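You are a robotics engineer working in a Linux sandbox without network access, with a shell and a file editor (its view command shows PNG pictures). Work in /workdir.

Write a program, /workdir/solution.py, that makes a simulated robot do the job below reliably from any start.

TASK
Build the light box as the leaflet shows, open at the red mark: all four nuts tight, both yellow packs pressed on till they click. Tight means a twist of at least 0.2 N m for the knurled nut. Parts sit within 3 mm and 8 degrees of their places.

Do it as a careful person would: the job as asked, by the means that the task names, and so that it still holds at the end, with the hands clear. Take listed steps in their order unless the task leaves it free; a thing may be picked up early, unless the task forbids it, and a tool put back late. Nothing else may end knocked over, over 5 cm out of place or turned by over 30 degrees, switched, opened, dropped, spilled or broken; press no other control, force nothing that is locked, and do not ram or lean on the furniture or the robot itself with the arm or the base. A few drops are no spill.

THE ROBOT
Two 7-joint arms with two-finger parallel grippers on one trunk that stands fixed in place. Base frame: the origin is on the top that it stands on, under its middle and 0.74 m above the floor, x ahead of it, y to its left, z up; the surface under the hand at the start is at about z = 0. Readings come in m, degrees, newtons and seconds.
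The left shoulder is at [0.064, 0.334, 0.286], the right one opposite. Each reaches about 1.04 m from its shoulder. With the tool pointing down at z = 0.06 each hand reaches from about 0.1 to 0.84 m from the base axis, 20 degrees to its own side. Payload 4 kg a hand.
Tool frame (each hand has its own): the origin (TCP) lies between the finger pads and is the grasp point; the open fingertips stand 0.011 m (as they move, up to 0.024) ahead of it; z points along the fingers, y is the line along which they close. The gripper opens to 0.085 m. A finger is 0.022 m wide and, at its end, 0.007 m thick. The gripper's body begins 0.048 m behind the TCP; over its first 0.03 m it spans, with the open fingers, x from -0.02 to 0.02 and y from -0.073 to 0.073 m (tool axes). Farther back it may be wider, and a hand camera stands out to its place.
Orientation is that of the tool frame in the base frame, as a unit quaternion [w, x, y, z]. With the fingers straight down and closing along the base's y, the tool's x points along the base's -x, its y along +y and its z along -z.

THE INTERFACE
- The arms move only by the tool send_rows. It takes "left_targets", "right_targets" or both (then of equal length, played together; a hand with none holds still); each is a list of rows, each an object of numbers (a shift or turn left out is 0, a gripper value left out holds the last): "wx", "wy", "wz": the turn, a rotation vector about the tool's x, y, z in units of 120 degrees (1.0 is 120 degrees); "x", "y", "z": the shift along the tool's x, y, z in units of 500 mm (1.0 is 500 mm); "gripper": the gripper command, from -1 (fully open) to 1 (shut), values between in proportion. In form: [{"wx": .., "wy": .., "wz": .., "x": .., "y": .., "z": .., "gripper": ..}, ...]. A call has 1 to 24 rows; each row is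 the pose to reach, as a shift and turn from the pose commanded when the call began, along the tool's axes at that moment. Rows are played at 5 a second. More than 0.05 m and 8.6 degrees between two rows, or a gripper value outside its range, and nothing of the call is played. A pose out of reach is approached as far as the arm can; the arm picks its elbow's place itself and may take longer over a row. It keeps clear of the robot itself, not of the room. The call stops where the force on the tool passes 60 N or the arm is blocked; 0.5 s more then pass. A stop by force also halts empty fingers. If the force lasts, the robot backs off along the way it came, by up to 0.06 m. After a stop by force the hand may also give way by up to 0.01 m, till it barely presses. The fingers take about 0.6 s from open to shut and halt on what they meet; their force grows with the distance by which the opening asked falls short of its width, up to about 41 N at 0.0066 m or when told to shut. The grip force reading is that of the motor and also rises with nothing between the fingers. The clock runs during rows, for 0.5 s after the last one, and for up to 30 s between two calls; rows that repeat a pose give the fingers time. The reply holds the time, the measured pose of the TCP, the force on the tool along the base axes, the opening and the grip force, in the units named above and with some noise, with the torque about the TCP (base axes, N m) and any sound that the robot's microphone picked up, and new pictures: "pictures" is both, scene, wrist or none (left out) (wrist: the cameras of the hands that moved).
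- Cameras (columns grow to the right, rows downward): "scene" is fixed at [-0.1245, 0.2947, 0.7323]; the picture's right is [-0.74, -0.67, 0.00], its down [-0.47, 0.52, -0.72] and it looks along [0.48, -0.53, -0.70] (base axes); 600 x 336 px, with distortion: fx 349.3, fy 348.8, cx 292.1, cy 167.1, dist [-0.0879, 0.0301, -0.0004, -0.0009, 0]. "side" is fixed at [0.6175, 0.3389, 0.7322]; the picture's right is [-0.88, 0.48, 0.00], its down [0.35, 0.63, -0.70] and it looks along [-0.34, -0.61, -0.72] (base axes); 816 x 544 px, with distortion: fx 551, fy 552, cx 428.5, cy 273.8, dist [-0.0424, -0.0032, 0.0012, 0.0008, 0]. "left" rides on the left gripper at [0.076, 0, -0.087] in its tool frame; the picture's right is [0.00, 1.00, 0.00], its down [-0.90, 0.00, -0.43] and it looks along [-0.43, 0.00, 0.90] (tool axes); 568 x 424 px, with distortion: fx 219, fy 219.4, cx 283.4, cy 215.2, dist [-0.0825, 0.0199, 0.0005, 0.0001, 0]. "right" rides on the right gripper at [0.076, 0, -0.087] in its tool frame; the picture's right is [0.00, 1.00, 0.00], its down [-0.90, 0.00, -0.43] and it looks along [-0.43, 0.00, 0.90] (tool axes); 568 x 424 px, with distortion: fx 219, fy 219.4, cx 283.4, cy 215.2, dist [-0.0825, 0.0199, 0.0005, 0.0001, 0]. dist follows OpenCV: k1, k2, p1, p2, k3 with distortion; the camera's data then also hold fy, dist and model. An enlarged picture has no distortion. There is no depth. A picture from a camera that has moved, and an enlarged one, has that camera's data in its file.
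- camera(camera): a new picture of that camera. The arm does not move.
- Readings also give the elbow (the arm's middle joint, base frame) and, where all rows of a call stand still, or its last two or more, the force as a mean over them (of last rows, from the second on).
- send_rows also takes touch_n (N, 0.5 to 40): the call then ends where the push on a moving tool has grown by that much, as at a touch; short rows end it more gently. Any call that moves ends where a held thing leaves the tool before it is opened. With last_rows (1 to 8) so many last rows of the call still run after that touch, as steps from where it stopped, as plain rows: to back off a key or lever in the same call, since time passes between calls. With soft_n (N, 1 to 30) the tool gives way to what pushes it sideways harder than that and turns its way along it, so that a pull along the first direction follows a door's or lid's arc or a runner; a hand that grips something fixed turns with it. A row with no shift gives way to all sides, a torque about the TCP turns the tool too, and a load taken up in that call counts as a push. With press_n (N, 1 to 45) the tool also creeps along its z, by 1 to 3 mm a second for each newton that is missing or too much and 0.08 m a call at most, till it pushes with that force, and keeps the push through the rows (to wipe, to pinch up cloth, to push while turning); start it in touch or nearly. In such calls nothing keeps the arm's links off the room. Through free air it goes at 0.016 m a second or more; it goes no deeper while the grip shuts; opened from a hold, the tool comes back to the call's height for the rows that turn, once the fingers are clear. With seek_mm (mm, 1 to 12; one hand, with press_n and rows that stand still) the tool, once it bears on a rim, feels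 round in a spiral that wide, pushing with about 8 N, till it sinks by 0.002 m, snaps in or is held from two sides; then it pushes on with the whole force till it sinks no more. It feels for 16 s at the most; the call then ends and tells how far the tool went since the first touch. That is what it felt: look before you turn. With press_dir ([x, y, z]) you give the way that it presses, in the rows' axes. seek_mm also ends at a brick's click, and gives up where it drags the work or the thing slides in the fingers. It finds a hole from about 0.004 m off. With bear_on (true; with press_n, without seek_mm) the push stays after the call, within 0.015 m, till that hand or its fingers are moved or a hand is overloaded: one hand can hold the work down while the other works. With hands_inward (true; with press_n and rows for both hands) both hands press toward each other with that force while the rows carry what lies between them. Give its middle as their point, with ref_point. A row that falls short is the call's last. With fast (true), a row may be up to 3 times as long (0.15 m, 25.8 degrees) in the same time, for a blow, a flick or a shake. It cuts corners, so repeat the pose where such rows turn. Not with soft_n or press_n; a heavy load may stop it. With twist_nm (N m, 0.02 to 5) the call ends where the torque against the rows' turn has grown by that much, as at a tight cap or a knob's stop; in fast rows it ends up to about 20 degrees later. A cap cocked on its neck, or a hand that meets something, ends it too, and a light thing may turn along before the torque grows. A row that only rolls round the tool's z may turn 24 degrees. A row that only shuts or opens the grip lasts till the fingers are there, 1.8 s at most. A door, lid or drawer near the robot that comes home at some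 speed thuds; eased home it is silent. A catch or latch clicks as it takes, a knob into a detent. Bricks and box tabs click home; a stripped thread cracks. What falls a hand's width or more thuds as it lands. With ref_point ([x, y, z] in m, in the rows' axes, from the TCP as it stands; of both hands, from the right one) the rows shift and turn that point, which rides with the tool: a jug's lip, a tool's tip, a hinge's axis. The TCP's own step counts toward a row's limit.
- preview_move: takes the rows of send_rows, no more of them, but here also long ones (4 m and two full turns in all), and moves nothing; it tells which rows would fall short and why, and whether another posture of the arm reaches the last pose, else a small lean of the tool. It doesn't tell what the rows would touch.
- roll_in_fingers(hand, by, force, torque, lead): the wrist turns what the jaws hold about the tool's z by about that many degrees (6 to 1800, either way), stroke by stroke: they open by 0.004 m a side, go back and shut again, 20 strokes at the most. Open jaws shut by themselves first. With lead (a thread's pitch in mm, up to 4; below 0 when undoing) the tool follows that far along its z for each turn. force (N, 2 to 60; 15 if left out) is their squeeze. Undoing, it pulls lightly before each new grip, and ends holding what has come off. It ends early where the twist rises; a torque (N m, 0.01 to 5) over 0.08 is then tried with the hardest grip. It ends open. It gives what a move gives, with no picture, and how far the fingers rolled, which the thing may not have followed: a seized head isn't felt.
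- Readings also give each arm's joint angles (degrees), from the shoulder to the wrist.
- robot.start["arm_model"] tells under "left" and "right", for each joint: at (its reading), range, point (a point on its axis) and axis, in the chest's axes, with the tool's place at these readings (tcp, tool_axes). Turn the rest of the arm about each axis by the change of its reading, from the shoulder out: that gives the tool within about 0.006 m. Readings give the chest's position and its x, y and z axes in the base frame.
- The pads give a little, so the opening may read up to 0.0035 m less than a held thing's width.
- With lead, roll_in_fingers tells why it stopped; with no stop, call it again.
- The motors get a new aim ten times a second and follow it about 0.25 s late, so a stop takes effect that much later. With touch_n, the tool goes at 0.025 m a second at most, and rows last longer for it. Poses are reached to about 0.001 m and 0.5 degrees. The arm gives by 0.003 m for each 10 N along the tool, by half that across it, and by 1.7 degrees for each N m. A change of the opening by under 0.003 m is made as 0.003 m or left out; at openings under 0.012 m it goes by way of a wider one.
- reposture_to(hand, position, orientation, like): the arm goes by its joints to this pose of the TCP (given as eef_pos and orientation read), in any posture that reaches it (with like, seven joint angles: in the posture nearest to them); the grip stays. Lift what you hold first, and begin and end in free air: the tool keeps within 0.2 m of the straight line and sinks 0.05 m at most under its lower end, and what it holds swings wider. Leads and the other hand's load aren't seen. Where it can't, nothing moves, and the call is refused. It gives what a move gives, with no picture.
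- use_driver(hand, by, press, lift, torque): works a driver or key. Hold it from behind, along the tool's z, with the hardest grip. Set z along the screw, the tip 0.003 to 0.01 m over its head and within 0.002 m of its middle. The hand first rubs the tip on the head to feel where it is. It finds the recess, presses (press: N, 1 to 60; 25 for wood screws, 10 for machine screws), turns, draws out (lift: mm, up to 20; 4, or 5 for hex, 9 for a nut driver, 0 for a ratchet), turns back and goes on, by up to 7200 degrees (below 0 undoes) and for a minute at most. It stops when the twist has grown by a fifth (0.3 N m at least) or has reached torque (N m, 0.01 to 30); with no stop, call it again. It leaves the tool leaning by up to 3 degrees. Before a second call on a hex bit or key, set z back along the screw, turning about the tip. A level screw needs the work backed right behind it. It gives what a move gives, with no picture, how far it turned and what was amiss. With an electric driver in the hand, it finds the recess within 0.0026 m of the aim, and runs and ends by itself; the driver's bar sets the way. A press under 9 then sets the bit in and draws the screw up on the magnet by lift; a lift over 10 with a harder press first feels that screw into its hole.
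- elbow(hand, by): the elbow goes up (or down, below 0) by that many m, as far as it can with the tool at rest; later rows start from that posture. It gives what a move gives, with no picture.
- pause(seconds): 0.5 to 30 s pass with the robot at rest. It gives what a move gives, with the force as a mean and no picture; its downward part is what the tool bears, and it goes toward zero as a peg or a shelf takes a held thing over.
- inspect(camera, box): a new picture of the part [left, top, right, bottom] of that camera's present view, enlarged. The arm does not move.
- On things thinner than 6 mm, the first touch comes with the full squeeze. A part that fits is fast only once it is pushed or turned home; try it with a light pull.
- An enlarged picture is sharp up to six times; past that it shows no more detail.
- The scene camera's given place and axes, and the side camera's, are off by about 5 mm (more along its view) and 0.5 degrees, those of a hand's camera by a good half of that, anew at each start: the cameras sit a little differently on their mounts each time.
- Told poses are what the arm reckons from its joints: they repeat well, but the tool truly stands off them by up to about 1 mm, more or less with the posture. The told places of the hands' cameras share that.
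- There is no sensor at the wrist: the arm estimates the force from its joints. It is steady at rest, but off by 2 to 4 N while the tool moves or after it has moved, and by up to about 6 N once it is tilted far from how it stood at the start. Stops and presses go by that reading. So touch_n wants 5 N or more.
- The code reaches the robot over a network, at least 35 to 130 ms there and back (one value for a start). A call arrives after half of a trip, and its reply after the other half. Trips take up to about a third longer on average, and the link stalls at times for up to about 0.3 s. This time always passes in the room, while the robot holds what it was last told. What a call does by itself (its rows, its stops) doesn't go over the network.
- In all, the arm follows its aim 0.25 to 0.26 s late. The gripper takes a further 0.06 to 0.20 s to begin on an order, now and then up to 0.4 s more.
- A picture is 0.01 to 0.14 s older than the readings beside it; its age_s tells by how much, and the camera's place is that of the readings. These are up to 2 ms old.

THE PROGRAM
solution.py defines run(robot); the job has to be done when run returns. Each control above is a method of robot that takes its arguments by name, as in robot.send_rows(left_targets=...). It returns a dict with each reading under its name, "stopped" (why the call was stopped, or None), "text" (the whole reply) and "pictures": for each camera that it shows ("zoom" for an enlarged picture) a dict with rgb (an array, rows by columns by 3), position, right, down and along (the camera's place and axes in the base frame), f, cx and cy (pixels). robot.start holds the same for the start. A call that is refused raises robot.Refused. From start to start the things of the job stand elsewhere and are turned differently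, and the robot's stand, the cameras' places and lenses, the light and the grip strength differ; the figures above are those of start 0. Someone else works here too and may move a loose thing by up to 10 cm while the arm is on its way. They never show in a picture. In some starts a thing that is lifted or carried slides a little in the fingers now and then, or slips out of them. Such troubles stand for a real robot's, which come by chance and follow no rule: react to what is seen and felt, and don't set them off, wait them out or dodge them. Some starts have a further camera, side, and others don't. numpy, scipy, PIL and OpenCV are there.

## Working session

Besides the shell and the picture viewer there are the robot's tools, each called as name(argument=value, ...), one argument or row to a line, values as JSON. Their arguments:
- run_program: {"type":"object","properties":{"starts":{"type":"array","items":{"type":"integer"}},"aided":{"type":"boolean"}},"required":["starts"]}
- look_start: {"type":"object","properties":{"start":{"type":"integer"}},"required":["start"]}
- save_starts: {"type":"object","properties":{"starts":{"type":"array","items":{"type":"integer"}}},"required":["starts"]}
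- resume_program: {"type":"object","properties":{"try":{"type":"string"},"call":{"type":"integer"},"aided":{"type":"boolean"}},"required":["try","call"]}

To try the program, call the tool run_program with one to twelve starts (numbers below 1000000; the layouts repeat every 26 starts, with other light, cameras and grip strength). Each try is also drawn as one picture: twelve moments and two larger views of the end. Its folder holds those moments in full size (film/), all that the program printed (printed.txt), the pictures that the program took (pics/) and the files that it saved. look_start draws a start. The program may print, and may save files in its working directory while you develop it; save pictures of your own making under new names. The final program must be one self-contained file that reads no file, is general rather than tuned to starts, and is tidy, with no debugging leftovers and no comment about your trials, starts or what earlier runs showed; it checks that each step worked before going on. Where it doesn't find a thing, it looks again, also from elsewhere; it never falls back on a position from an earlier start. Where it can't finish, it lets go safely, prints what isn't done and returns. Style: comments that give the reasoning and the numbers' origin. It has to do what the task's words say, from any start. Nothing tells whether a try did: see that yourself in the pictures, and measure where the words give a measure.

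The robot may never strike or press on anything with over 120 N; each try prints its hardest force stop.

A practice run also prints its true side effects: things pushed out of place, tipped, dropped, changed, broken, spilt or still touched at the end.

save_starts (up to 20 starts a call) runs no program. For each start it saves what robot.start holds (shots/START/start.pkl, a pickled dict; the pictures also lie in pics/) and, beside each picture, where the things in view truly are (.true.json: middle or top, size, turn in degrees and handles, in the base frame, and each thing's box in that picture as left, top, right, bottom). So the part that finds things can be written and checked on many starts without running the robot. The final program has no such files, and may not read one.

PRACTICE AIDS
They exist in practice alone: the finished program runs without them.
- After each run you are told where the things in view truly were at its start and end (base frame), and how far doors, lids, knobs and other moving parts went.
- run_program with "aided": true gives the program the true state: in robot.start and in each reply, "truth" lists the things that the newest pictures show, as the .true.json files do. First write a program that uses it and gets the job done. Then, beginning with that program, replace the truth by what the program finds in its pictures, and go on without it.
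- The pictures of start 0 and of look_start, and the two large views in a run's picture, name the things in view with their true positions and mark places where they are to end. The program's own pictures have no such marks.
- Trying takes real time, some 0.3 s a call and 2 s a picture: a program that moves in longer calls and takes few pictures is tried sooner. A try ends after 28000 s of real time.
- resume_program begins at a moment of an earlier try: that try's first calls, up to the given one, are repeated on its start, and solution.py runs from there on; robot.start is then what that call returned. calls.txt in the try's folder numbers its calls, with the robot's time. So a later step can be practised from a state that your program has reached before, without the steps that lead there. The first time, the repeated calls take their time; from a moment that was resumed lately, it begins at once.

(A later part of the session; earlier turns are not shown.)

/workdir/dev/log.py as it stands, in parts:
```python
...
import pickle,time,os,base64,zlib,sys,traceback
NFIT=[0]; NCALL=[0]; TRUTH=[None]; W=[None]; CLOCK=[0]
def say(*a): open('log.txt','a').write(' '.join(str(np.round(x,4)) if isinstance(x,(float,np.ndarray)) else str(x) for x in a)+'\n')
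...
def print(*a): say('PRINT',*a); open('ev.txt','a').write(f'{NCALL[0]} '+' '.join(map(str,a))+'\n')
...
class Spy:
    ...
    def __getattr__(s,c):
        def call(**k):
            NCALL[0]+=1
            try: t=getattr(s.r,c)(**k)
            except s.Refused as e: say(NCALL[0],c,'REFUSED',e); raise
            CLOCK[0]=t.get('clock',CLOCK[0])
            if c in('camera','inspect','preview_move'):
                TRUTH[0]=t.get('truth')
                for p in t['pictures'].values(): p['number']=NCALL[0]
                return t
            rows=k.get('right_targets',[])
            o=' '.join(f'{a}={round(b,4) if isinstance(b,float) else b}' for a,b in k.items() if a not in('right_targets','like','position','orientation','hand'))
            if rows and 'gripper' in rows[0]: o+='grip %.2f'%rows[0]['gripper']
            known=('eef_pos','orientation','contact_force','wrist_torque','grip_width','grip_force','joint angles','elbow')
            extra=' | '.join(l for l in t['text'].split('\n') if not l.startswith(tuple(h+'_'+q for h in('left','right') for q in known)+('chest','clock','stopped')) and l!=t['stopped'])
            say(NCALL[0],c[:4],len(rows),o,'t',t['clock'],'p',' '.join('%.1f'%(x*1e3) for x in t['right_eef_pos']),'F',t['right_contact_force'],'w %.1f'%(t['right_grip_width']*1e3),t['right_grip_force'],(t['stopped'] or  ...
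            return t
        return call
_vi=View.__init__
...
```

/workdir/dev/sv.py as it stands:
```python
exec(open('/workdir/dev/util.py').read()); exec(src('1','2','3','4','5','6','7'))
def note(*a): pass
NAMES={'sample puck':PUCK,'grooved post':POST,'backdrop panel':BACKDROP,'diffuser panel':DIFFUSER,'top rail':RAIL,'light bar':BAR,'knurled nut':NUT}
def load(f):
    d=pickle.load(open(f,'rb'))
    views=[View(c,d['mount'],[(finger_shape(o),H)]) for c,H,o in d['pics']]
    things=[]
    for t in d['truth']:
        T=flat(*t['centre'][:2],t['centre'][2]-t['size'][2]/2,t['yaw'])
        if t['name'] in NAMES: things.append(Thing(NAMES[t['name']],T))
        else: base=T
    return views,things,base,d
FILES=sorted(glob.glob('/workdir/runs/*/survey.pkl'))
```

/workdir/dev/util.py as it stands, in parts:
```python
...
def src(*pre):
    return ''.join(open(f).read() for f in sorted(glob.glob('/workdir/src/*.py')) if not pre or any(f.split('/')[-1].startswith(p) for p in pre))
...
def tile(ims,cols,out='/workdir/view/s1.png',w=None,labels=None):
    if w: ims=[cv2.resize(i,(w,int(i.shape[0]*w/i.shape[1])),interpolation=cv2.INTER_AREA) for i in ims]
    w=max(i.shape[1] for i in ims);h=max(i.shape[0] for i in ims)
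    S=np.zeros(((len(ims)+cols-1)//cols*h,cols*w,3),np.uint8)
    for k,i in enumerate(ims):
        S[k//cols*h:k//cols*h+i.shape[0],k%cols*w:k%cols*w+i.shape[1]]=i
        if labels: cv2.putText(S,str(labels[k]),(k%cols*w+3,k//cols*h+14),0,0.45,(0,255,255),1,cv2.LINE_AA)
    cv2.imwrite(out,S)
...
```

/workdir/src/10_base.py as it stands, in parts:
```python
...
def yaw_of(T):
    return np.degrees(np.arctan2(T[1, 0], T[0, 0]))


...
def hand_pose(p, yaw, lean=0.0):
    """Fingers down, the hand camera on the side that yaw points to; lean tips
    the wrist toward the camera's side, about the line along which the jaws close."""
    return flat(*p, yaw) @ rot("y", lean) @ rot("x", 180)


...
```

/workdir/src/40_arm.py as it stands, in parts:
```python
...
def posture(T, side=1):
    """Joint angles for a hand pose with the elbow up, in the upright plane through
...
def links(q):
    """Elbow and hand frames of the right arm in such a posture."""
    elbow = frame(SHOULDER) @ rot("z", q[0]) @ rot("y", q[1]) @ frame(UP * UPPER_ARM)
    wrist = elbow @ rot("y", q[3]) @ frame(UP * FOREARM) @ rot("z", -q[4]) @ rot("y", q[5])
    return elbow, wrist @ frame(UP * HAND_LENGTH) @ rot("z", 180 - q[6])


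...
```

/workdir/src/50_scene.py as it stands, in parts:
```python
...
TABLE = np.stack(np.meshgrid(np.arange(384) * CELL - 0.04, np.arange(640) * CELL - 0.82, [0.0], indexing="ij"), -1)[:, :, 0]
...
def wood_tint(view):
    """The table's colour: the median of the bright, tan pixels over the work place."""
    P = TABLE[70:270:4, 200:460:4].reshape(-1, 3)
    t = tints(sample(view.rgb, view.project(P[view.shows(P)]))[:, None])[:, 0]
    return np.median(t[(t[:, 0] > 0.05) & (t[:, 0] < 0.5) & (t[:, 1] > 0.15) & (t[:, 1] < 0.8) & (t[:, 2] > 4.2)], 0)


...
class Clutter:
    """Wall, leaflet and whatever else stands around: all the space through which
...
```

```bash
cd /workdir && sed -n '/CHECKPOINT 52/,/CHECKPOINT 146/p' runs/022_start9/log.txt | cut -c1-190 | head -75; ls -la --time-style=full-iso runs/022_start9/pics | sed -n '4p;$p'; ls -la --time-style=full-iso runs/022_start9/fits | sed -n '4p;$p'
```

```text
CHECKPOINT 52 STEP 1 post
TAKE post [476.5 -252.6 10.0 4.8°] lean -0 at (0.0 0.0 107.9)
53 send 1 grip 0.11 t 134.6 p 411.0 -42.1 220.9 F [-1.4, 1.4, -1.3] w 38.5 0.0  left_mean force: [-0.8, 0.87, 0.29] | right_mean force: [-1.4, 1.39, -1.32] | right joints allow a turn about 
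54 repo 0  t 141.6 p 476.3 -252.9 219.0 F [0.1, 1.4, -0.6] w 38.5 0.0  hardest press of base, trunk or arm so far: 87 N | stops so far: 3
  FIT 8 measure pic 55 q 0.79 n 171 (-0.4 -0.7 0.0 0.0 0.0 -0.5)
56 send 1  t 142.6 p 476.0 -253.5 219.5 F [0.1, 2.3, -0.1] w 38.5 0.1  right joints allow a turn about the tool's z of: [230.0, -240.0] | hardest press of base, trunk or arm so far: 87 N | s
57 send 3 touch_n=12 t 145.0 p 476.1 -253.3 173.6 F [-0.3, 2.1, -0.5] w 38.5 0.1  right joints allow a turn about the tool's z of: [230.0, -240.0] | hardest press of base, trunk or arm so fa
  FIT 9 measure pic 58 q 0.83 n 140 (0.2 0.0 0.0 0.0 0.0 0.0)
59 send 3 touch_n=8 t 146.8 p 476.3 -253.0 148.3 F [0.7, 1.9, -1.1] w 38.5 0.0  right joints allow a turn about the tool's z of: [230.0, -240.0] | hardest press of base, trunk or arm so far:
60 send 8 touch_n=8 t 149.0 p 476.8 -252.9 117.7 F [0.9, 0.8, -0.5] w 38.5 0.0  right joints allow a turn about the tool's z of: [230.0, -240.0] | hardest press of base, trunk or arm so far:
61 send 1 grip 1.00 t 150.2 p 476.8 -252.9 117.8 F [0.8, 0.8, -0.2] w 24.1 42.0  left_mean force: [-0.85, 0.81, 0.31] | right_mean force: [0.77, 0.88, -0.3] | right joints allow a turn about
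62 send 4  t 151.6 p 476.9 -253.3 148.4 F [0.5, 1.1, -3.1] w 24.1 41.9  right joints allow a turn about the tool's z of: [230.0, -240.0] | hardest press of base, trunk or arm so far: 87 N | 
63 send 11  t 154.4 p 476.1 -253.5 303.2 F [-0.3, 1.4, -2.0] w 24.1 42.0  right joints allow a turn about the tool's z of: [180.0, -240.0] | hardest press of base, trunk or arm so far: 87 N 
64 repo 0  t 157.3 p 350.7 36.6 302.0 F [1.1, 1.1, -2.7] w 24.1 41.8  hardest press of base, trunk or arm so far: 87 N | stops so far: 3
  GAUGE (-0.2 0.5 -0.4 0.1 0.1 -0.1)
  FIT 10 sight pic 66 q 0.91 n 137 (-0.6 -0.8 0.0 0.0 0.0 0.0)
  FIT 11 sight pic 67 q 0.97 n 84 (0.3 0.7 0.0 0.0 0.0 0.0)
68 send 1  t 158.7 p 350.0 49.2 302.5 F [0.8, 0.6, -2.1] w 24.1 41.9  right joints allow a turn about the tool's z of: [260.0, -190.0] | hardest press of base, trunk or arm so far: 87 N | st
69 send 1 touch_n=12 t 160.0 p 350.3 49.4 283.8 F [0.0, 1.4, -2.3] w 24.1 42.0  right joints allow a turn about the tool's z of: [260.0, -190.0] | hardest press of base, trunk or arm so far:
70 send 2 touch_n=8 t 161.2 p 350.3 49.6 268.0 F [-0.1, 1.5, -1.0] w 24.1 42.2  right joints allow a turn about the tool's z of: [260.0, -190.0] | hardest press of base, trunk or arm so far:
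71 send 10 touch_n=5 t 163.8 p 351.0 48.6 259.2 F [-0.3, 2.0, -2.2] w 24.1 42.5  right joints allow a turn about the tool's z of: [260.0, -190.0] | hardest press of base, trunk or arm so far
72 send 24 touch_n=8 t 169.2 p 350.6 49.4 187.8 F [0.1, 1.0, -2.4] w 24.1 42.1  right joints allow a turn about the tool's z of: [270.0, -190.0] | hardest press of base, trunk or arm so far:
73 send 23 touch_n=8 t 174.4 p 351.0 49.2 121.8 F [-0.8, 0.1, 1.0] w 24.1 41.4  right joints allow a turn about the tool's z of: [270.0, -190.0] | hardest press of base, trunk or arm so far:
LOWER post True (0.4 0.2 -0.4)
74 send 1 grip 0.11 t 175.8 p 351.1 49.1 121.8 F [-0.1, 1.1, -1.9] w 38.5 0.0  left_mean force: [-0.95, 0.74, 0.25] | right_mean force: [-0.2, 1.04, -1.94] | right joints allow a turn about 
75 send 7  t 177.8 p 350.2 48.9 219.5 F [0.3, 0.9, -1.5] w 38.5 0.1  right joints allow a turn about the tool's z of: [270.0, -190.0] | hardest press of base, trunk or arm so far: 87 N | sto
CHECKPOINT 75 STEP 2 post
TAKE post [412.5 -257.5 10.0 3.7°] lean -0 at (0.0 0.0 107.9)
76 send 1 grip 0.11 t 179.1 p 350.4 49.0 219.0 F [0.3, 0.7, -2.1] w 38.5 0.0  left_mean force: [-0.96, 0.73, 0.28] | right_mean force: [0.32, 0.74, -2.05] | right joints allow a turn about t
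77 repo 0  t 182.1 p 411.9 -257.7 218.4 F [0.8, 1.7, -1.8] w 38.5 0.1  hardest press of base, trunk or arm so far: 87 N | stops so far: 3
  FIT 12 measure pic 78 q 0.86 n 169 (-0.7 -0.6 0.0 0.0 0.0 0.6)
79 send 1  t 183.1 p 411.8 -258.1 218.4 F [1.3, 0.8, -1.1] w 38.5 0.0  right joints allow a turn about the tool's z of: [180.0, -260.0] | hardest press of base, trunk or arm so far: 87 N | s
80 send 3 touch_n=12 t 185.5 p 411.8 -258.8 174.0 F [-0.1, 1.1, -0.5] w 38.5 0.0  right joints allow a turn about the tool's z of: [240.0, -260.0] | hardest press of base, trunk or arm so fa
  FIT 13 measure pic 81 q 0.93 n 140 (0.6 -0.1 0.0 0.0 0.0 0.2)
82 send 3 touch_n=8 t 187.2 p 412.1 -257.7 148.6 F [0.6, 1.0, 0.0] w 38.5 0.0  right joints allow a turn about the tool's z of: [250.0, -260.0] | hardest press of base, trunk or arm so far: 
83 send 8 touch_n=8 t 189.4 p 412.4 -258.1 118.1 F [0.3, 0.3, -1.2] w 38.5 0.0  right joints allow a turn about the tool's z of: [240.0, -250.0] | hardest press of base, trunk or arm so far:
84 send 1 grip 1.00 t 190.6 p 412.3 -258.2 117.9 F [0.3, 0.4, -1.1] w 24.1 41.8  left_mean force: [-0.88, 0.67, 0.26] | right_mean force: [0.24, 0.48, -1.15] | right joints allow a turn abou
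85 send 4  t 192.0 p 412.6 -258.1 148.4 F [1.5, 2.2, -2.3] w 24.1 41.6  right joints allow a turn about the tool's z of: [250.0, -260.0] | hardest press of base, trunk or arm so far: 87 N | 
86 send 11  t 194.8 p 412.1 -258.2 303.2 F [0.2, 1.1, -1.8] w 24.1 42.0  right joints allow a turn about the tool's z of: [170.0, -190.0] | hardest press of base, trunk or arm so far: 87 N |
87 repo 0  t 197.1 p 336.4 -131.2 303.0 F [0.3, 2.1, -2.5] w 24.1 41.9  hardest press of base, trunk or arm so far: 87 N | stops so far: 3
  GAUGE (-0.3 0.0 -0.1 0.3 -0.0 -0.0)
  FIT 14 sight pic 89 q 0.97 n 200 (0.3 1.0 0.0 0.0 0.0 0.0)
  FIT 15 sight pic 90 q 0.98 n 84 (0.3 -0.4 0.0 0.0 0.0 0.0)
91 send 1  t 198.3 p 349.9 -131.8 302.3 F [0.3, -0.2, -2.9] w 24.1 41.5  right joints allow a turn about the tool's z of: [140.0, -210.0] | hardest press of base, trunk or arm so far: 87 N |
92 send 1 touch_n=12 t 199.7 p 349.6 -131.7 284.0 F [-0.1, 1.6, -1.3] w 24.1 42.0  right joints allow a turn about the tool's z of: [140.0, -210.0] | hardest press of base, trunk or arm so f
93 send 3 touch_n=8 t 200.9 p 349.8 -131.7 267.6 F [0.1, 0.2, -1.4] w 24.1 41.6  right joints allow a turn about the tool's z of: [140.0, -220.0] | hardest press of base, trunk or arm so far
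94 send 10 touch_n=5 t 203.5 p 349.8 -131.6 258.9 F [-0.3, 1.8, -1.9] w 24.1 42.2  right joints allow a turn about the tool's z of: [140.0, -220.0] | hardest press of base, trunk or arm so f
95 send 24 touch_n=8 t 208.9 p 349.5 -131.1 187.6 F [0.1, 1.8, -2.4] w 24.1 42.1  right joints allow a turn about the tool's z of: [220.0, -290.0] | hardest press of base, trunk or arm so fa
96 send 23 touch_n=8 t 213.3 p 349.5 -131.5 138.9 F [-0.2, 0.9, 1.4] w 24.1 41.5 stopped in row 19 (right hand): the force on the tool changed by as much as was asked; the right joints allow
97 send 7 touch_n=12 t 214.7 p 349.5 -131.4 138.8 F [0.3, 1.4, 0.1] w 24.1 42.0 stopped in row 4 (right hand): the force on the tool changed by as much as was asked; the  right joints allow 
98 send 7 touch_n=16 t 216.2 p 349.6 -131.5 138.8 F [0.5, 1.8, -0.3] w 24.1 41.7 stopped in row 4 (right hand): the force on the tool changed by as much as was asked; the  right joints allow
99 send 24  t 221.5 p 350.3 -132.0 257.5 F [0.6, 1.9, -2.6] w 24.1 41.7  right joints allow a turn about the tool's z of: [140.0, -220.0] | hardest press of base, trunk or arm so far: 87 N |
100 send 3  t 222.7 p 350.2 -132.2 271.8 F [1.5, 1.1, -2.3] w 24.1 41.2  right joints allow a turn about the tool's z of: [140.0, -210.0] | hardest press of base, trunk or arm so far: 87 N |
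LOWER post False (0.5 -0.8 149.8)
101 send 1 touch_n=8 t 223.5 p 351.4 -131.8 268.4 F [1.0, 0.4, -2.3] w 24.1 41.9  right joints allow a turn about the tool's z of: [140.0, -280.0] | hardest press of base, trunk or arm so fa
102 send 9 touch_n=5 t 225.9 p 351.6 -132.4 258.9 F [0.7, 1.4, -1.5] w 24.1 42.3  right joints allow a turn about the tool's z of: [140.0, -220.0] | hardest press of base, trunk or arm so fa
103 send 24 touch_n=8 t 231.3 p 350.8 -131.9 188.0 F [-1.4, 0.5, -1.3] w 24.1 41.6  right joints allow a turn about the tool's z of: [220.0, -290.0] | hardest press of base, trunk or arm so 
104 send 23 touch_n=8 t 235.7 p 350.4 -131.9 138.7 F [-0.1, 3.1, 0.5] w 24.1 42.2 stopped in row 19 (right hand): the force on the tool changed by as much as was asked; the right joints allo
105 send 7 touch_n=12 t 237.0 p 350.4 -131.9 138.7 F [0.6, 2.7, 0.2] w 24.1 41.8 stopped in row 3 (right hand): the force on the tool changed by as much as was asked; the  right joints allow
106 send 7 touch_n=16 t 238.4 p 350.4 -131.7 138.7 F [1.1, 1.6, -0.2] w 24.1 41.9 stopped in row 4 (right hand): the force on the tool changed by as much as was asked; the  right joints allo
107 send 24  t 243.8 p 351.1 -132.1 257.2 F [0.1, 0.8, -2.3] w 24.1 41.2  right joints allow a turn about the tool's z of: [140.0, -220.0] | hardest press of base, trunk or arm so far: 87 N 
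108 send 3  t 245.0 p 351.1 -131.5 272.3 F [-0.2, 0.6, -2.1] w 24.1 42.0  right joints allow a turn about the tool's z of: [140.0, -220.0] | hardest press of base, trunk or arm so far: 87 N 
LOWER post False (0.1 -0.1 150.3)
109 send 1 touch_n=8 t 245.8 p 348.8 -131.6 268.2 F [-0.3, 1.5, -2.6] w 24.1 41.4  right joints allow a turn about the tool's z of: [140.0, -220.0] | hardest press of base, trunk or arm so f
110 send 10 touch_n=5 t 248.4 p 348.8 -131.5 259.6 F [0.2, 1.5, -1.4] w 24.1 41.9  right joints allow a turn about the tool's z of: [140.0, -220.0] | hardest press of base, trunk or arm so f
111 send 24 touch_n=8 t 253.8 p 349.6 -131.1 187.7 F [1.8, 1.8, -2.2] w 24.1 41.8  right joints allow a turn about the tool's z of: [150.0, -290.0] | hardest press of base, trunk or arm so f
112 send 23 touch_n=8 t 258.2 p 349.7 -131.6 138.8 F [1.2, 1.6, -0.8] w 24.1 41.9 stopped in row 19 (right hand): the force on the tool changed by as much as was asked; the right joints allo
113 send 7 touch_n=12 t 259.5 p 349.8 -131.5 138.8 F [1.1, 0.9, 0.1] w 24.1 41.7 stopped in row 4 (right hand): the force on the tool changed by as much as was asked; the  right joints allow
114 send 7 touch_n=16 t 261.0 p 349.8 -131.6 138.8 F [1.2, 1.4, -0.5] w 24.1 41.6 stopped in row 4 (right hand): the force on the tool changed by as much as was asked; the  right joints allo
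115 send 24  t 266.4 p 348.9 -132.0 257.1 F [0.0, 1.3, -1.0] w 24.1 41.8  right joints allow a turn about the tool's z of: [140.0, -220.0] | hardest press of base, trunk or arm so far: 87 N 
116 send 3  t 267.6 p 349.0 -132.0 271.7 F [0.8, 2.1, -2.0] w 24.1 42.1  right joints allow a turn about the tool's z of: [140.0, -220.0] | hardest press of base, trunk or arm so far: 87 N |
LOWER post False (0.6 -0.6 149.7)
117 send 1 touch_n=8 t 268.4 p 349.9 -130.3 267.8 F [1.9, 0.3, -0.2] w 24.1 42.0  right joints allow a turn about the tool's z of: [140.0, -220.0] | hardest press of base, trunk or arm so fa
118 send 9 touch_n=5 t 270.8 p 349.7 -131.2 258.8 F [0.6, 1.2, -1.2] w 24.1 41.9  right joints allow a turn about the tool's z of: [140.0, -220.0] | hardest press of base, trunk or arm so fa
119 send 24 touch_n=8 t 276.2 p 350.1 -131.0 188.2 F [1.3, 0.3, -1.6] w 24.1 41.5  right joints allow a turn about the tool's z of: [150.0, -290.0] | hardest press of base, trunk or arm so f
-rw-r--r-- 1 agent agent    272 1970-01-01 00:00:00.000000000 +0000 000_left.json
-rw-r--r-- 1 agent agent 320760 1970-01-01 00:00:00.000000000 +0000 511_right.png
-rw-r--r-- 1 agent agent 29633 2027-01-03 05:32:04.509749803 +0000 000.jpg
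-rw-r--r-- 1 agent agent 20157 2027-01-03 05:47:36.276645634 +0000 027.jpg
```

```bash
cd /workdir && sed -i "s/+('chest','clock','stopped'))/+('chest','clock','stopped','right joints allow','left_mean','right_mean','hardest','stops so','left joints allow'))/" dev/log.py && python - <<'E'
p='/workdir/dev/log.py'; s=open(p).read()
s=s.replace("            say(NCALL[0],c[:4]","            for l in t['text'].split('\\n'):\n                if l.startswith(('hardest','stops so')) and HARD.get(l[:5])!=l: HARD[l[:5]]=l; extra+=' !! '+l\n            say(NCALL[0],c[:4]")
s=s.replace("NFIT=[0];","HARD={}; NFIT=[0];")
open(p,'w').write(s)
E
cat > dev/cl.sh <<'E'
#!/bin/bash
# cl.sh RUN FROM TO : log lines between two call numbers
awk -v a=$2 -v b=$3 '{ if ($1 ~ /^[0-9]+$/) n=$1; if (n>=a && n<=b) print }' /workdir/runs/$1/log.txt | sed -e 's/right joints allow[^|]*|//' -e 's/left_mean[^|]*| right_mean[^|]*|//' -e 's/stopped in row \([0-9]*\) (right hand): the force on the tool changed.*; the/TOUCH \1/' | cut -c1-${4:-170}
E
chmod +x dev/cl.sh; dev/cl.sh 022_start9 0 34 230; dev/cl.sh 022_start9 120 128
```

```text
1 repo 0  t 7.8 p 317.3 -333.2 300.0 F [0.0, -0.5, 0.1] w 85.1 0.0  
2 repo 0  t 14.2 p 419.5 -170.3 350.3 F [0.0, 1.3, -2.1] w 85.1 0.1  
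4 repo 0  t 16.2 p 450.3 -280.1 350.1 F [1.1, 0.7, -2.4] w 85.1 0.1  
6 repo 0  t 18.7 p 449.7 -9.9 349.5 F [-0.4, 0.8, 0.1] w 85.1 0.1  
8 repo 0  t 20.1 p 419.6 79.9 349.6 F [0.0, 0.9, -0.8] w 85.1 0.0  
10 repo 0  t 22.1 p 219.5 80.2 350.2 F [-0.2, 2.4, -0.1] w 85.1 0.1  
12 repo 0  t 23.7 p 219.8 -10.4 350.3 F [-0.3, 1.7, -1.0] w 85.1 0.0  
14 repo 0  t 26.9 p 386.8 -211.2 270.3 F [-0.2, 1.8, -0.1] w 85.1 0.0  
15 repo 0  t 29.8 p 235.4 -274.8 343.9 F [0.0, 1.4, -0.6] w 85.1 0.1 stopped (right hand): the arm was blocked (upper arm on something outside); the commanded  the right upper arm leant on something, up to 56 N | hardest press of 
16 repo 0  t 33.0 p 387.2 -210.6 270.4 F [0.5, 2.5, -1.1] w 85.1 0.0  hardest press of base, trunk or arm so far: 55 N | stops so far: 1
17 repo 0  t 37.2 p 224.9 -278.6 346.5 F [0.5, 0.9, -0.5] w 85.1 0.0 stopped (right hand): the arm was blocked (upper arm on something outside); the commanded  the right upper arm leant on something, up to 89 N | hardest press of 
18 repo 0  t 40.4 p 387.2 -210.3 270.6 F [-0.8, 0.6, -0.6] w 85.1 0.0  hardest press of base, trunk or arm so far: 87 N | stops so far: 2
19 repo 0  t 43.5 p 387.0 -210.6 270.5 F [0.1, 2.0, -1.2] w 85.1 0.1  hardest press of base, trunk or arm so far: 87 N | stops so far: 2
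20 repo 0  t 45.6 p 220.4 -279.2 348.1 F [0.2, 0.5, -0.3] w 85.1 0.1  the right upper arm leant on something, up to 49 N | hardest press of base, trunk or arm so far: 87 N | stops so far: 2
22 repo 0  t 49.6 p 227.5 -278.0 349.4 F [1.1, 2.6, -1.6] w 85.1 0.2 stopped (right hand): the arm was blocked (upper arm on something outside); the commanded  the right upper arm leant on something, up to 68 N | hardest press of 
23 repo 0  t 56.2 p 387.3 -210.9 270.0 F [1.2, 1.1, -1.1] w 85.1 0.1  hardest press of base, trunk or arm so far: 87 N | stops so far: 3
24 repo 0  t 58.1 p 415.4 -38.7 218.6 F [-0.1, 0.8, -1.7] w 85.1 0.0  hardest press of base, trunk or arm so far: 87 N | stops so far: 3
  FIT 0 calibrate pic 25 q 0.98 n 117 (2.9 1.4 -1.5 0.0 0.0 -0.1)
26 repo 0  t 63.5 p 415.4 -39.0 219.1 F [-0.7, 1.8, 0.0] w 85.1 0.1  hardest press of base, trunk or arm so far: 87 N | stops so far: 3
  FIT 1 calibrate pic 27 q 0.97 n 116 (1.0 -0.5 -1.4 0.0 0.0 -0.1)
28 repo 0  t 69.0 p 415.4 -39.2 218.6 F [-0.4, 1.4, 0.0] w 85.1 0.0  hardest press of base, trunk or arm so far: 87 N | stops so far: 3
  FIT 2 calibrate pic 29 q 0.98 n 117 (3.0 -2.2 -1.1 0.0 0.0 -0.1)
30 repo 0  t 74.5 p 415.4 -38.6 218.6 F [0.1, 1.7, -0.3] w 85.1 0.1  hardest press of base, trunk or arm so far: 87 N | stops so far: 3
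  FIT 3 calibrate pic 31 q 0.97 n 116 (4.6 -0.3 -1.3 0.0 0.0 -0.1)
SURVEY base [415.1 -41.8 0.0 -90.2°] wall -0.436 mount (-0.3 -0.6 -1.5 -0.2 0.3 0.1) post[407.3 -187.8 10.0 4.4°] post[412.5 -257.5 10.0 3.7°] post[471.2 -182.9 10.0 3.8°] post[476.5 -252.6 10.0 4.8°] backdrop[459.0 216.5 5.1 80.3
CHECKPOINT 31 STEP 0 puck
TAKE puck [507.0 -386.6 0.0 60.0°] lean 18 at (4.0 0.0 32.3)
32 send 1 grip -0.51 t 90.8 p 415.3 -38.6 218.5 F [0.8, 0.7, -1.7] w 64.0 0.1    hardest press of base, trunk or arm so far: 87 N | stops so far: 3
33 repo 0  t 95.8 p 509.1 -383.3 220.9 F [-0.2, 2.4, -0.7] w 64.0 0.0  hardest press of base, trunk or arm so far: 87 N | stops so far: 3
  FIT 4 measure pic 34 q 0.80 n 90 (-1.0 -0.4 0.0 0.0 0.0 0.0)
120 send 23 touch_n=8 t 280.6 p 350.1 -131.2 138.8 F [1.3, 0.4, -1.4] w 24.1 41.6 TOUCH 19  hardest press of base, trunk or arm so far: 87 N | stops so far: 3
121 send 7 touch_n=12 t 281.9 p 350.4 -131.2 138.7 F [1.4, 1.9, -1.6] w 24.1 42.1 TOUCH 3   hardest press of base, trunk or arm so far: 87 N | stops so far: 3
122 send 7 touch_n=16 t 283.3 p 350.3 -131.2 138.7 F [0.2, 2.5, -1.6] w 24.1 42.3 TOUCH 4   hardest press of base, trunk or arm so far: 87 N | stops so far: 3
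123 send 24  t 288.7 p 349.6 -131.5 257.7 F [0.5, 1.4, -1.6] w 24.1 41.7   hardest press of base, trunk or arm so far: 87 N | stops so far: 3
124 send 3  t 289.9 p 349.7 -131.1 272.1 F [0.1, 1.3, -1.5] w 24.1 42.0   hardest press of base, trunk or arm so far: 87 N | stops so far: 3
LOWER post False (-0.7 -0.8 150.1)
125 send 1 touch_n=8 t 290.7 p 348.9 -132.6 268.2 F [0.5, 1.3, -2.3] w 24.1 41.8   hardest press of base, trunk or arm so far: 87 N | stops so far: 3
126 send 9 touch_n=5 t 293.1 p 348.9 -132.5 258.8 F [0.1, 1.8, -0.9] w 24.1 42.0   hardest press of base, trunk or arm so far: 87 N | stops so far: 3
127 send 24 touch_n=8 t 298.3 p 349.3 -132.2 188.1 F [0.5, 1.4, -1.7] w 0.0 31.0 stopped in row 24 (right hand): the held thing left the tool; the commanded pose is now t
PRINT post: the part slipped out of the jaws
128 send 3  t 299.5 p 349.1 -132.5 219.8 F [0.3, 1.6, -1.1] w 0.0 30.3   hardest press of base, trunk or arm so far: 87 N | stops so far: 3
```

View /workdir/runs/022_start9/film.png

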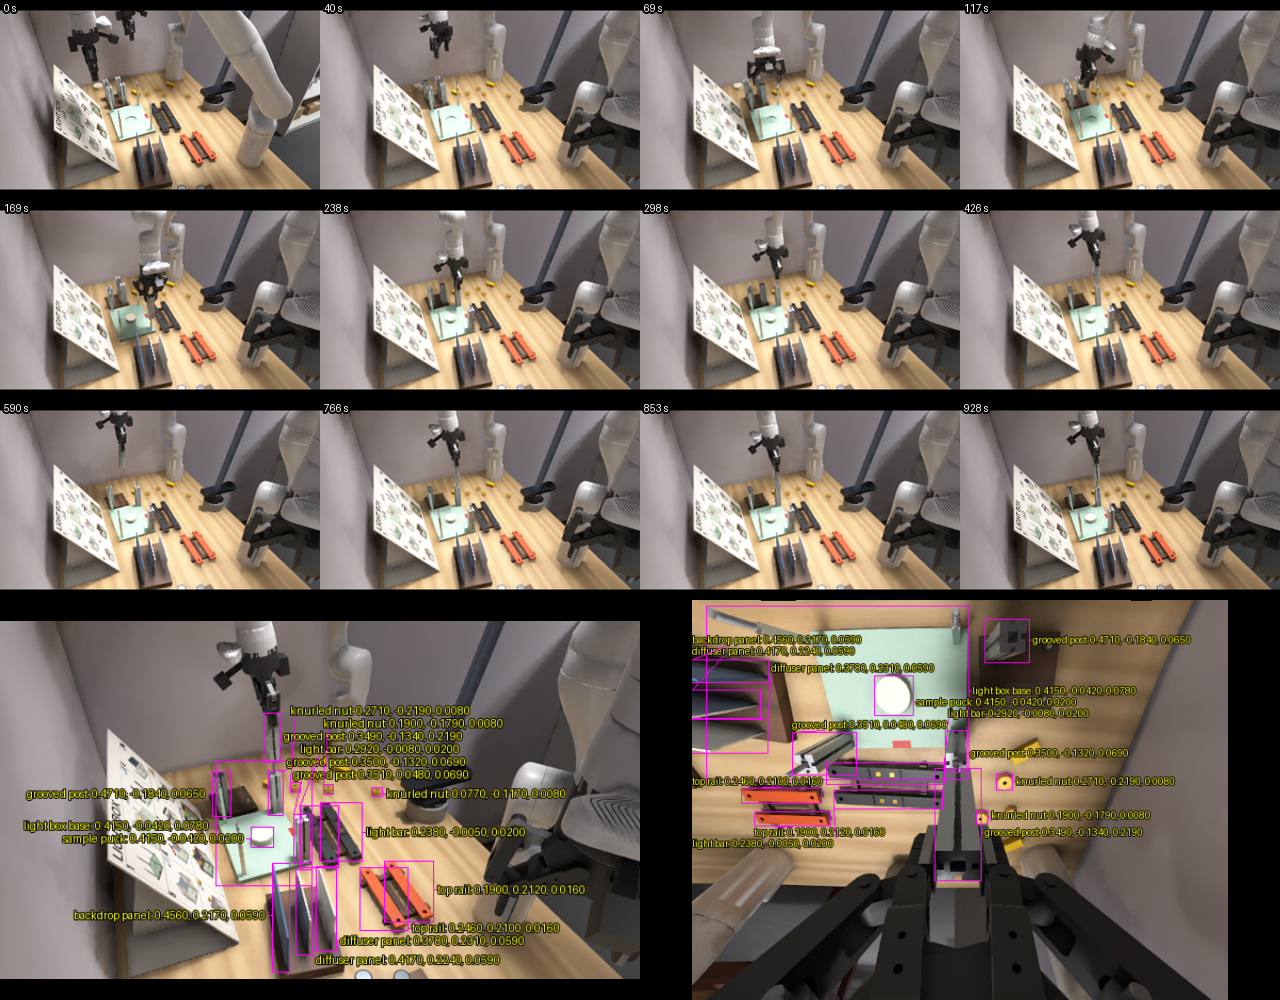

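```bash
cd /workdir && grep -l "leant" runs/*/log.txt; grep -h "leant" runs/021*/log.txt runs/022_start0/log.txt | cut -c1-260 | head; ls runs/022_start9/pics | head -30; python - <<'E'
exec(open('/workdir/dev/util.py').read()); exec(src('1','2','3','4'))
for p in ([.22,-.28,.35],[.35,-.132,.139],[.22,-.01,.35]): print(posture(hand_pose(p,0)), links(posture(hand_pose(p,0)))[0][:3,3])
ims=[cv2.imread(f'/workdir/runs/022_start9/fits/{n:03d}.jpg') for n in (0,2,14,15)]
tile(ims,2)
E
```

```text
runs/022_start9/log.txt
000_left.json
000_left.png
000_right.json
000_right.png
000_scene.json
000_scene.png
000_side.json
000_side.png
005_right.json
005_right.png
007_right.json
007_right.png
009_right.json
009_right.png
012_right.json
012_right.png
014_right.json
014_right.png
016_right.json
016_right.png
028_right.json
028_right.png
033_zoom.json
033_zoom.png
036_zoom.json
036_zoom.png
039_zoom.json
039_zoom.png
042_zoom.json
042_zoom.png
[ 17.35 -20.29   0.   114.16   0.    86.14 -17.35] [-0.08 -0.37  0.68]
[ 34.32  19.61   0.   118.48   0.    41.91 -34.32] [ 0.18 -0.25  0.68]
[ 63.43   6.37   0.    91.81   0.    81.82 -63.43] [ 0.08 -0.29  0.7 ]
```

View /workdir/view/s1.png

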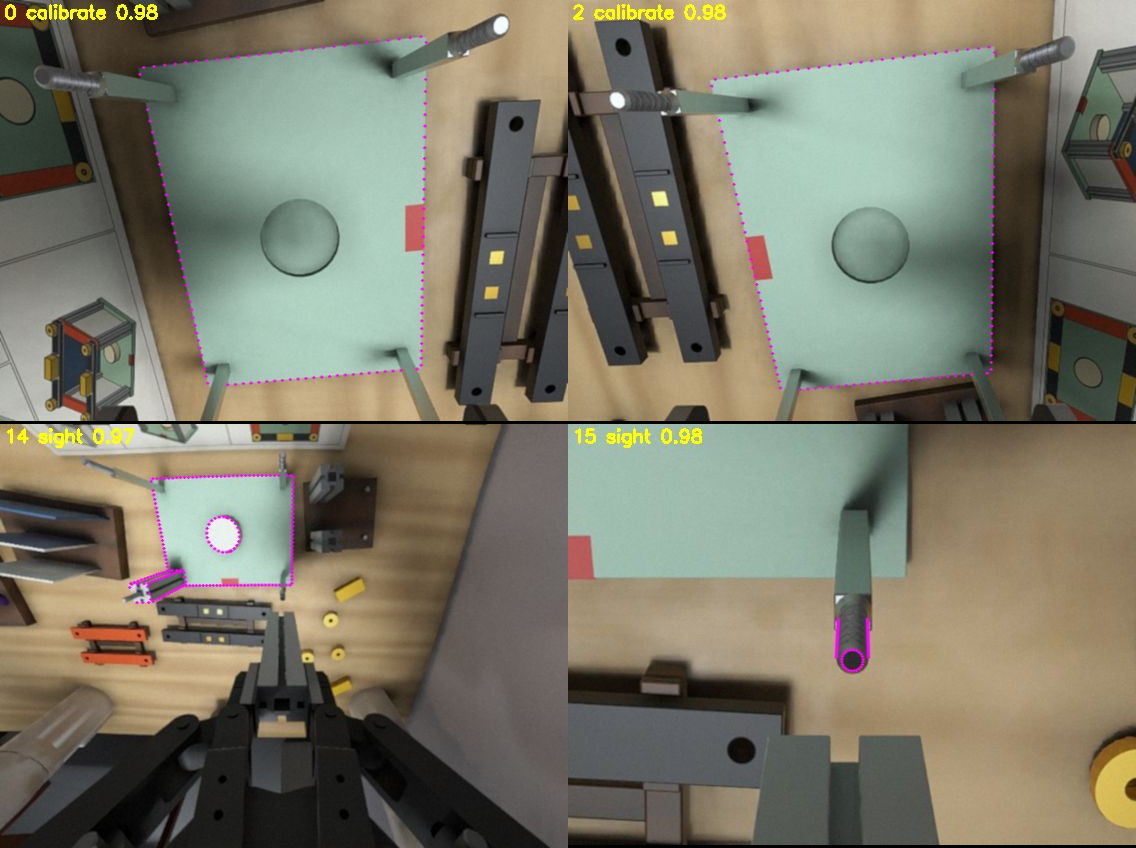

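```bash
cd /workdir && ls runs/022_start9/pics | grep png | sed -n '18,45p' | tr '\n' ' '; python - <<'E'
exec(open('/workdir/dev/util.py').read())
fs=sorted(glob.glob('/workdir/runs/022_start9/pics/*_zoom.png'))
ims=[cv2.imread(f) for f in (fs[10],fs[14])]+[cv2.imread(f'/workdir/runs/022_start9/fits/{n:03d}.jpg')[150:400,180:380] for n in (10,14)]
ims[2:]=[cv2.resize(np.hstack(ims[2:]),None,fx=1.42,fy=1.42)]
f=glob.glob('/workdir/runs/022_start9/film/05*')[0]; im=cv2.imread(f); print(im.shape); h,w=im.shape[:2]
ims.append(cv2.resize(im[int(.05*h):int(.75*h),int(.25*w):int(.65*w)],(430,424),interpolation=cv2.INTER_CUBIC))
tile(ims,2,labels=[fs[10][-12:],fs[14][-12:],'',''])
E
```

```text
060_zoom.png 061_right.png 062_zoom.png 074_zoom.png 077_zoom.png 085_zoom.png 086_right.png 087_zoom.png 101_zoom.png 104_zoom.png 112_zoom.png 113_right.png 114_zoom.png 162_right.png 165_right.png 167_right.png 169_right.png 171_right.png 183_zoom.png 186_zoom.png 193_zoom.png 194_right.png 195_zoom.png 247_right.png 249_right.png 251_right.png 253_right.png 255_right.png (400, 640, 3)
```

View /workdir/view/s1.png

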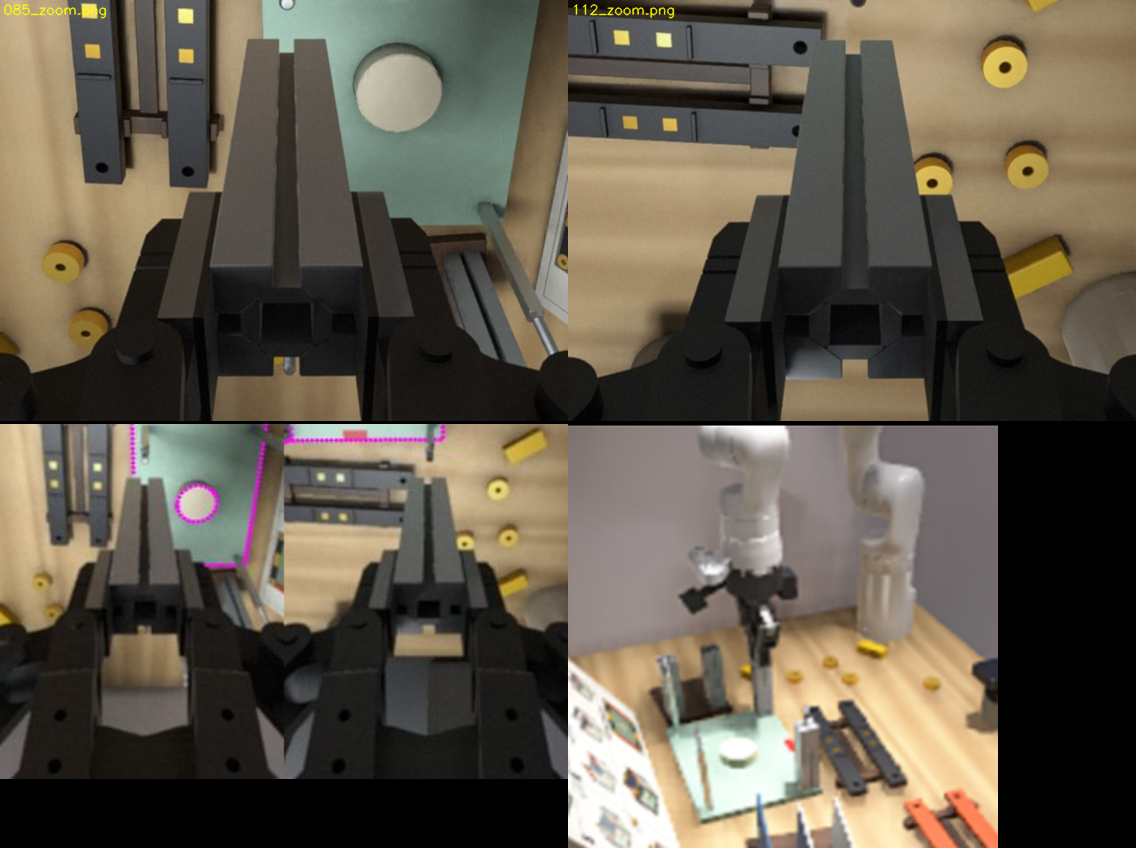

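```bash
cd /workdir && dev/cl.sh 022_start0 40 48; dev/cl.sh 022_start0 298 323 | cut -c1-400; grep -E "^(LOWER|TAKE|  GAUGE|  FIT .* sight)" runs/022_start0/log.txt | cut -c1-100 | awk '{printf "%s%s", $0, /^LOWER/?"\n":" "}' | sed -e 's/FIT [0-9]* sight pic [0-9]*//g' -e 's/  */ /g' -e 's/ 0.0 0.0 0.0 / /g'; python - <<'E'
exec(open('/workdir/dev/sv.py').read())
for f in FILES:
    views,things,base,d=load(f); wood=wood_tint(views[0])
    c=Clutter(views,wood,[(t.kind.shape,t.pose) for t in things]); fl=TABLE[::3,::3]
    free=c.gaps[...,0]>0
    ys=np.array([fl[0,r.argmax(),1] if r.any() else np.nan for r in free]); xs=fl[:,0,0]
    print(f[-18:-11],'%.3f'%c.wall,' '.join('%.0f'%((ys[i]-c.wall)*1e3) for i in range(8,128,10)), 'base yaw %.0f'%yaw_of(base))
E
```

```text
40 send 9 touch_n=12 t 106.0 p 427.7 -217.7 65.4 F [-1.5, 0.5, -0.1] w 49.7 40.6  right joints allow a turn about the tool's z of: [290.0, -190.0]
41 send 2 touch_n=8 t 107.3 p 427.3 -217.0 49.9 F [0.2, -0.6, -1.2] w 49.7 40.3  right joints allow a turn about the tool's z of: [290.0, -190.0]
42 send 9 touch_n=5 t 109.6 p 427.9 -217.1 40.8 F [-1.4, 0.2, -0.3] w 49.7 40.8  right joints allow a turn about the tool's z of: [290.0, -190.0]
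LOWER puck True (0.3 0.1 0.8)
43 send 1 grip -0.51 t 110.6 p 428.0 -217.1 40.8 F [-1.3, 0.2, 0.2] w 64.4 0.1   right joints allow a turn about the tool's z of: [290.0, -190.0]
44 send 12  t 113.6 p 427.4 -217.2 221.2 F [-0.5, -2.0, -0.1] w 64.4 0.0  right joints allow a turn about the tool's z of: [290.0, -190.0]
CHECKPOINT 44 STEP 1 post
TAKE post [486.9 -456.4 10.0 -2.1°] lean -0 at (0.0 0.0 107.9)
45 send 1 grip 0.11 t 115.4 p 427.3 -217.4 220.4 F [-0.5, -1.9, -0.7] w 38.3 0.0   right joints allow a turn about the tool's z of: [290.0, -190.0]
PRINT post: the arm found no free way
46 repo 0  t 117.3 p 386.7 -211.3 270.4 F [0.4, 0.2, -0.5] w 38.3 0.1  
47 repo 0  t 119.9 p 429.8 -476.1 350.6 F [0.4, -0.4, 0.2] w 38.3 0.1  
298 send 1 grip 0.20 t 594.1 p 490.8 -242.7 219.3 F [0.5, 0.1, -0.2] w 34.0 0.1   right joints allow a turn about the tool's z of: [310.0, -160.0]
299 repo 0  t 597.8 p 153.3 -115.5 220.2 F [1.2, -1.8, -0.1] w 34.0 0.0  
  FIT 48 measure pic 300 q 0.99 n 280 (-0.1 0.6 0.0 0.0 0.0 0.1)
301 send 1  t 598.8 p 152.6 -116.0 220.2 F [0.0, -0.4, 0.0] w 34.0 0.1  right joints allow a turn about the tool's z of: [190.0, -160.0]
302 send 8 touch_n=12 t 605.4 p 152.6 -116.0 67.2 F [-0.2, -0.4, -0.9] w 34.0 0.0  right joints allow a turn about the tool's z of: [250.0, -260.0]
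  FIT 49 measure pic 303 q 0.21 n 280 (1.8 -2.0 0.0 0.0 0.0 0.8)
PRINT light bar: the light bar isn't where it was
304 send 11  t 608.4 p 153.0 -116.1 220.6 F [-0.3, -0.4, -1.3] w 34.0 0.1  right joints allow a turn about the tool's z of: [190.0, -160.0]
305 repo 0  t 611.2 p 458.3 -244.4 349.7 F [-1.6, 0.0, 0.2] w 34.0 0.0  
307 repo 0  t 613.6 p 386.6 -211.2 270.3 F [-0.9, -0.4, 0.7] w 34.0 0.1  
308 repo 0  t 616.0 p 427.4 -3.6 350.1 F [-0.2, -0.1, -0.8] w 34.0 0.1  
310 repo 0  t 618.0 p 227.4 -3.4 350.0 F [-0.2, -1.1, -1.5] w 34.0 0.0  
312 repo 0  t 620.6 p 227.3 -244.0 350.2 F [0.0, -0.4, -0.9] w 34.0 0.1  
314 repo 0  t 625.2 p 227.4 -514.0 349.6 F [1.1, -1.4, 0.0] w 34.0 0.2  
SURVEY base [427.6 -219.7 0.0 -93.3°] wall -0.640 mount (-1.1 -0.4 1.9 0.0 0.0 0.0) light bar[110.8 -168.0 0.0 86.8°] pack[58.4 -470.8 0.0 8.9°] pack[470.8 -383.5 0.0 163
CHECKPOINT 315 STEP 11 light bar
TAKE light bar [110.8 -168.0 0.0 86.8°] lean 24 at (-13.5 0.0 28.3)
316 send 1 grip 0.20 t 633.3 p 227.6 -513.8 349.8 F [1.2, -1.3, -0.1] w 34.0 0.0   right joints allow a turn about the tool's z of: [230.0, -130.0]
317 repo 0  t 639.4 p 110.2 -181.6 221.7 F [1.4, -0.3, 0.8] w 34.0 0.0  
  FIT 50 measure pic 318 q 0.99 n 224 (-0.0 0.5 0.0 0.0 0.0 0.1)
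319 send 1  t 640.4 p 110.3 -181.6 221.8 F [1.5, -0.3, 0.9] w 34.0 0.0  right joints allow a turn about the tool's z of: [180.0, -170.0]
320 send 8 touch_n=12 t 647.1 p 109.5 -181.8 68.1 F [-0.6, -0.1, -0.5] w 34.0 0.1  right joints allow a turn about the tool's z of: [210.0, -270.0]
  FIT 51 measure pic 321 q 0.99 n 228 (0.1 0.3 0.0 0.0 0.0 -0.2)
PRINT light bar: the light bar isn't where it was
322 send 11  t 650.0 p 109.5 -181.3 221.4 F [-0.5, -0.1, -0.3] w 34.0 0.0  right joints allow a turn about the tool's z of: [180.0, -170.0]
323 repo 0  t 655.0 p 458.0 -466.9 350.2 F [-0.6, -0.4, 1.0] w 34.0 0.1  
TAKE puck [318.4 -583.4 0.0 60.0°] lean 12 at (2.7 0.0 31.8) GAUGE (0.0 -0.2 0.1 -0.1 0.1 0.0) q 0.98 n 108 (0.0 -0.3 -0.0) q 0.96 n 48 (0.2 0.3 0.0) LOWER puck True (0.3 0.1 0.8)
TAKE post [486.9 -456.4 10.0 -2.1°] lean -0 at (0.0 0.0 107.9) TAKE post [487.0 -456.4 10.0 -1.9°] lean -0 at (0.0 0.0 107.9) GAUGE (-0.1 -0.0 -0.3 0.2 0.1 0.1) q 0.99 n 148 (-0.4 0.0 -0.0) q 0.98 n 84 (0.2 -0.6 0.0) LOWER post True (-0.2 0.2 -0.3)
TAKE post [423.3 -454.5 10.0 -1.3°] lean -0 at (0.0 0.0 107.9) GAUGE (-0.3 -0.3 -0.0 0.2 -0.0 -0.1) q 0.91 n 200 (0.5 0.4 0.0) q 0.95 n 84 (0.0 -0.7 0.0) LOWER post True (-0.2 0.3 -0.0)
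TAKE post [484.8 -526.3 10.0 -92.2°] lean -30 at (-8.0 0.0 110.2) GAUGE (-0.3 -0.7 -0.0 0.0 -0.0 -0.1) q 0.97 n 101 (-1.0 -0.3 -0.2) q 0.79 n 12 (-0.0 1.8 0.0) LOWER post False (-0.2 -0.1 149.2)
LOWER post False (-0.2 -0.5 150.4)
LOWER post True (-0.3 -0.1 -0.4)
TAKE post [420.9 -524.5 10.0 -2.1°] lean 12 at (3.3 0.0 109.7) GAUGE (-1.2 0.3 0.2 0.4 0.1 0.1) q 0.90 n 201 (1.3 -0.6 0.2) q 0.86 n 84 (-0.9 0.2 0.0) LOWER post True (0.6 0.5 0.1)
TAKE backdrop [481.5 51.4 5.0 102.0°] lean -0 at (20.0 0.0 104.0) GAUGE (0.4 0.1 0.1 -0.0 0.1 -0.1) q 0.96 n 246 (-0.2 0.7 -0.0) q 0.81 n 112 (-0.8 -0.8 0.4) LOWER backdrop True (0.1 -0.1 0.1)
TAKE diffuser [403.7 35.1 5.0 102.1°] lean -0 at (0.0 0.0 104.0) GAUGE (1.0 -0.0 -0.1 0.0 -0.1 -0.1) q 0.97 n 287 (-0.6 -0.0 0.1) q 0.92 n 112 (0.2 -0.5 -0.7) LOWER diffuser True (0.0 0.2 -0.0)
TAKE diffuser [442.3 43.4 5.0 102.1°] lean -0 at (0.0 0.0 104.0) GAUGE (0.5 -0.2 0.1 0.0 -0.0 -0.0) q 0.97 n 311 (0.1 0.1 -0.1) q 0.96 n 112 (0.5 -0.6 -1.2) LOWER diffuser True (0.2 0.3 0.1)
TAKE rail [233.0 45.6 12.0 98.0°] lean -0 at (0.0 0.0 24.4) GAUGE (1.0 -0.4 0.2 -0.0 -0.3 -0.1) q 0.95 n 317 (0.4 -0.2 -0.1) q 0.98 n 82 (-0.2 -0.3 0.0) LOWER rail True (1.1 -0.2 0.0)
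TAKE rail [288.5 53.3 12.0 98.0°] lean -0 at (0.0 0.0 24.4) GAUGE (1.1 -0.1 0.3 -0.0 -0.2 0.0) q 0.94 n 312 (-0.1 -0.3 -0.1) q 0.96 n 82 (-0.2 -0.2 0.0) LOWER rail True (0.3 -0.0 0.0)
TAKE light bar [299.3 -238.5 12.0 -90.6°] lean -0 at (-20.0 0.0 25.9) GAUGE (-0.3 -0.4 0.2 -0.0 -0.1 0.0) q 0.96 n 270 (-0.1 -0.0 0.1) q 0.97 n 66 (-0.3 0.3 0.0) LOWER light bar True (0.1 0.1 0.0)
TAKE light bar [153.3 -117.6 0.0 86.2°] lean 6 at (1.7 0.0 26.9) TAKE light bar [110.8 -168.0 0.0 86.8°] lean 24 at (-13.5 0.0 28.3) TAKE light bar [110.5 -167.8 0.0 86.8°] lean 24 at (-13.5 0.0 28.3) TAKE light bar [110.6 -167.8 0.0 86.8°] lean 24 at (-13.5 0.0 28.3) TAKE light bar [110.6 -167.9 0.0 86.8°] lean 24 at (-13.5 0.0 28.3) TAKE light bar [110.3 -168.1 0.0 86.9°] lean 24 at (-13.5 0.0 28.3) start26 -0.640 0 0 0 0 0 -12 -42 -6 -48 0 0 0 base yaw -93
start27 -0.634 0 0 0 0 0 0 -6 0 0 0 0 0 base yaw -87
start28 -0.634 0 0 0 0 48 -12 -6 -6 0 0 0 0 base yaw 84
start29 -0.640 6 6 0 6 -24 0 -24 -6 -36 0 0 0 base yaw 90
start30 -0.688 0 0 0 0 0 -6 -6 0 0 0 0 0 base yaw -87
start31 -0.436 0 156 0 0 0 0 0 0 0 0 0 0 base yaw -88
start32 -0.538 6 6 6 0 0 0 0 0 0 0 0 0 base yaw -94
start33 -0.538 0 0 0 0 0 0 -12 -6 0 0 0 0 base yaw -82
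start34 -0.436 6 156 0 -18 -6 0 -42 0 -36 0 0 0 base yaw -90
start35 -0.436 0 6 0 0 0 0 0 0 -6 0 0 0 base yaw -90
start36 -0.436 0 6 0 0 0 0 0 0 0 0 0 0 base yaw -93
start37 -0.640 6 6 6 0 0 0 0 0 0 0 0 0 base yaw -91
```

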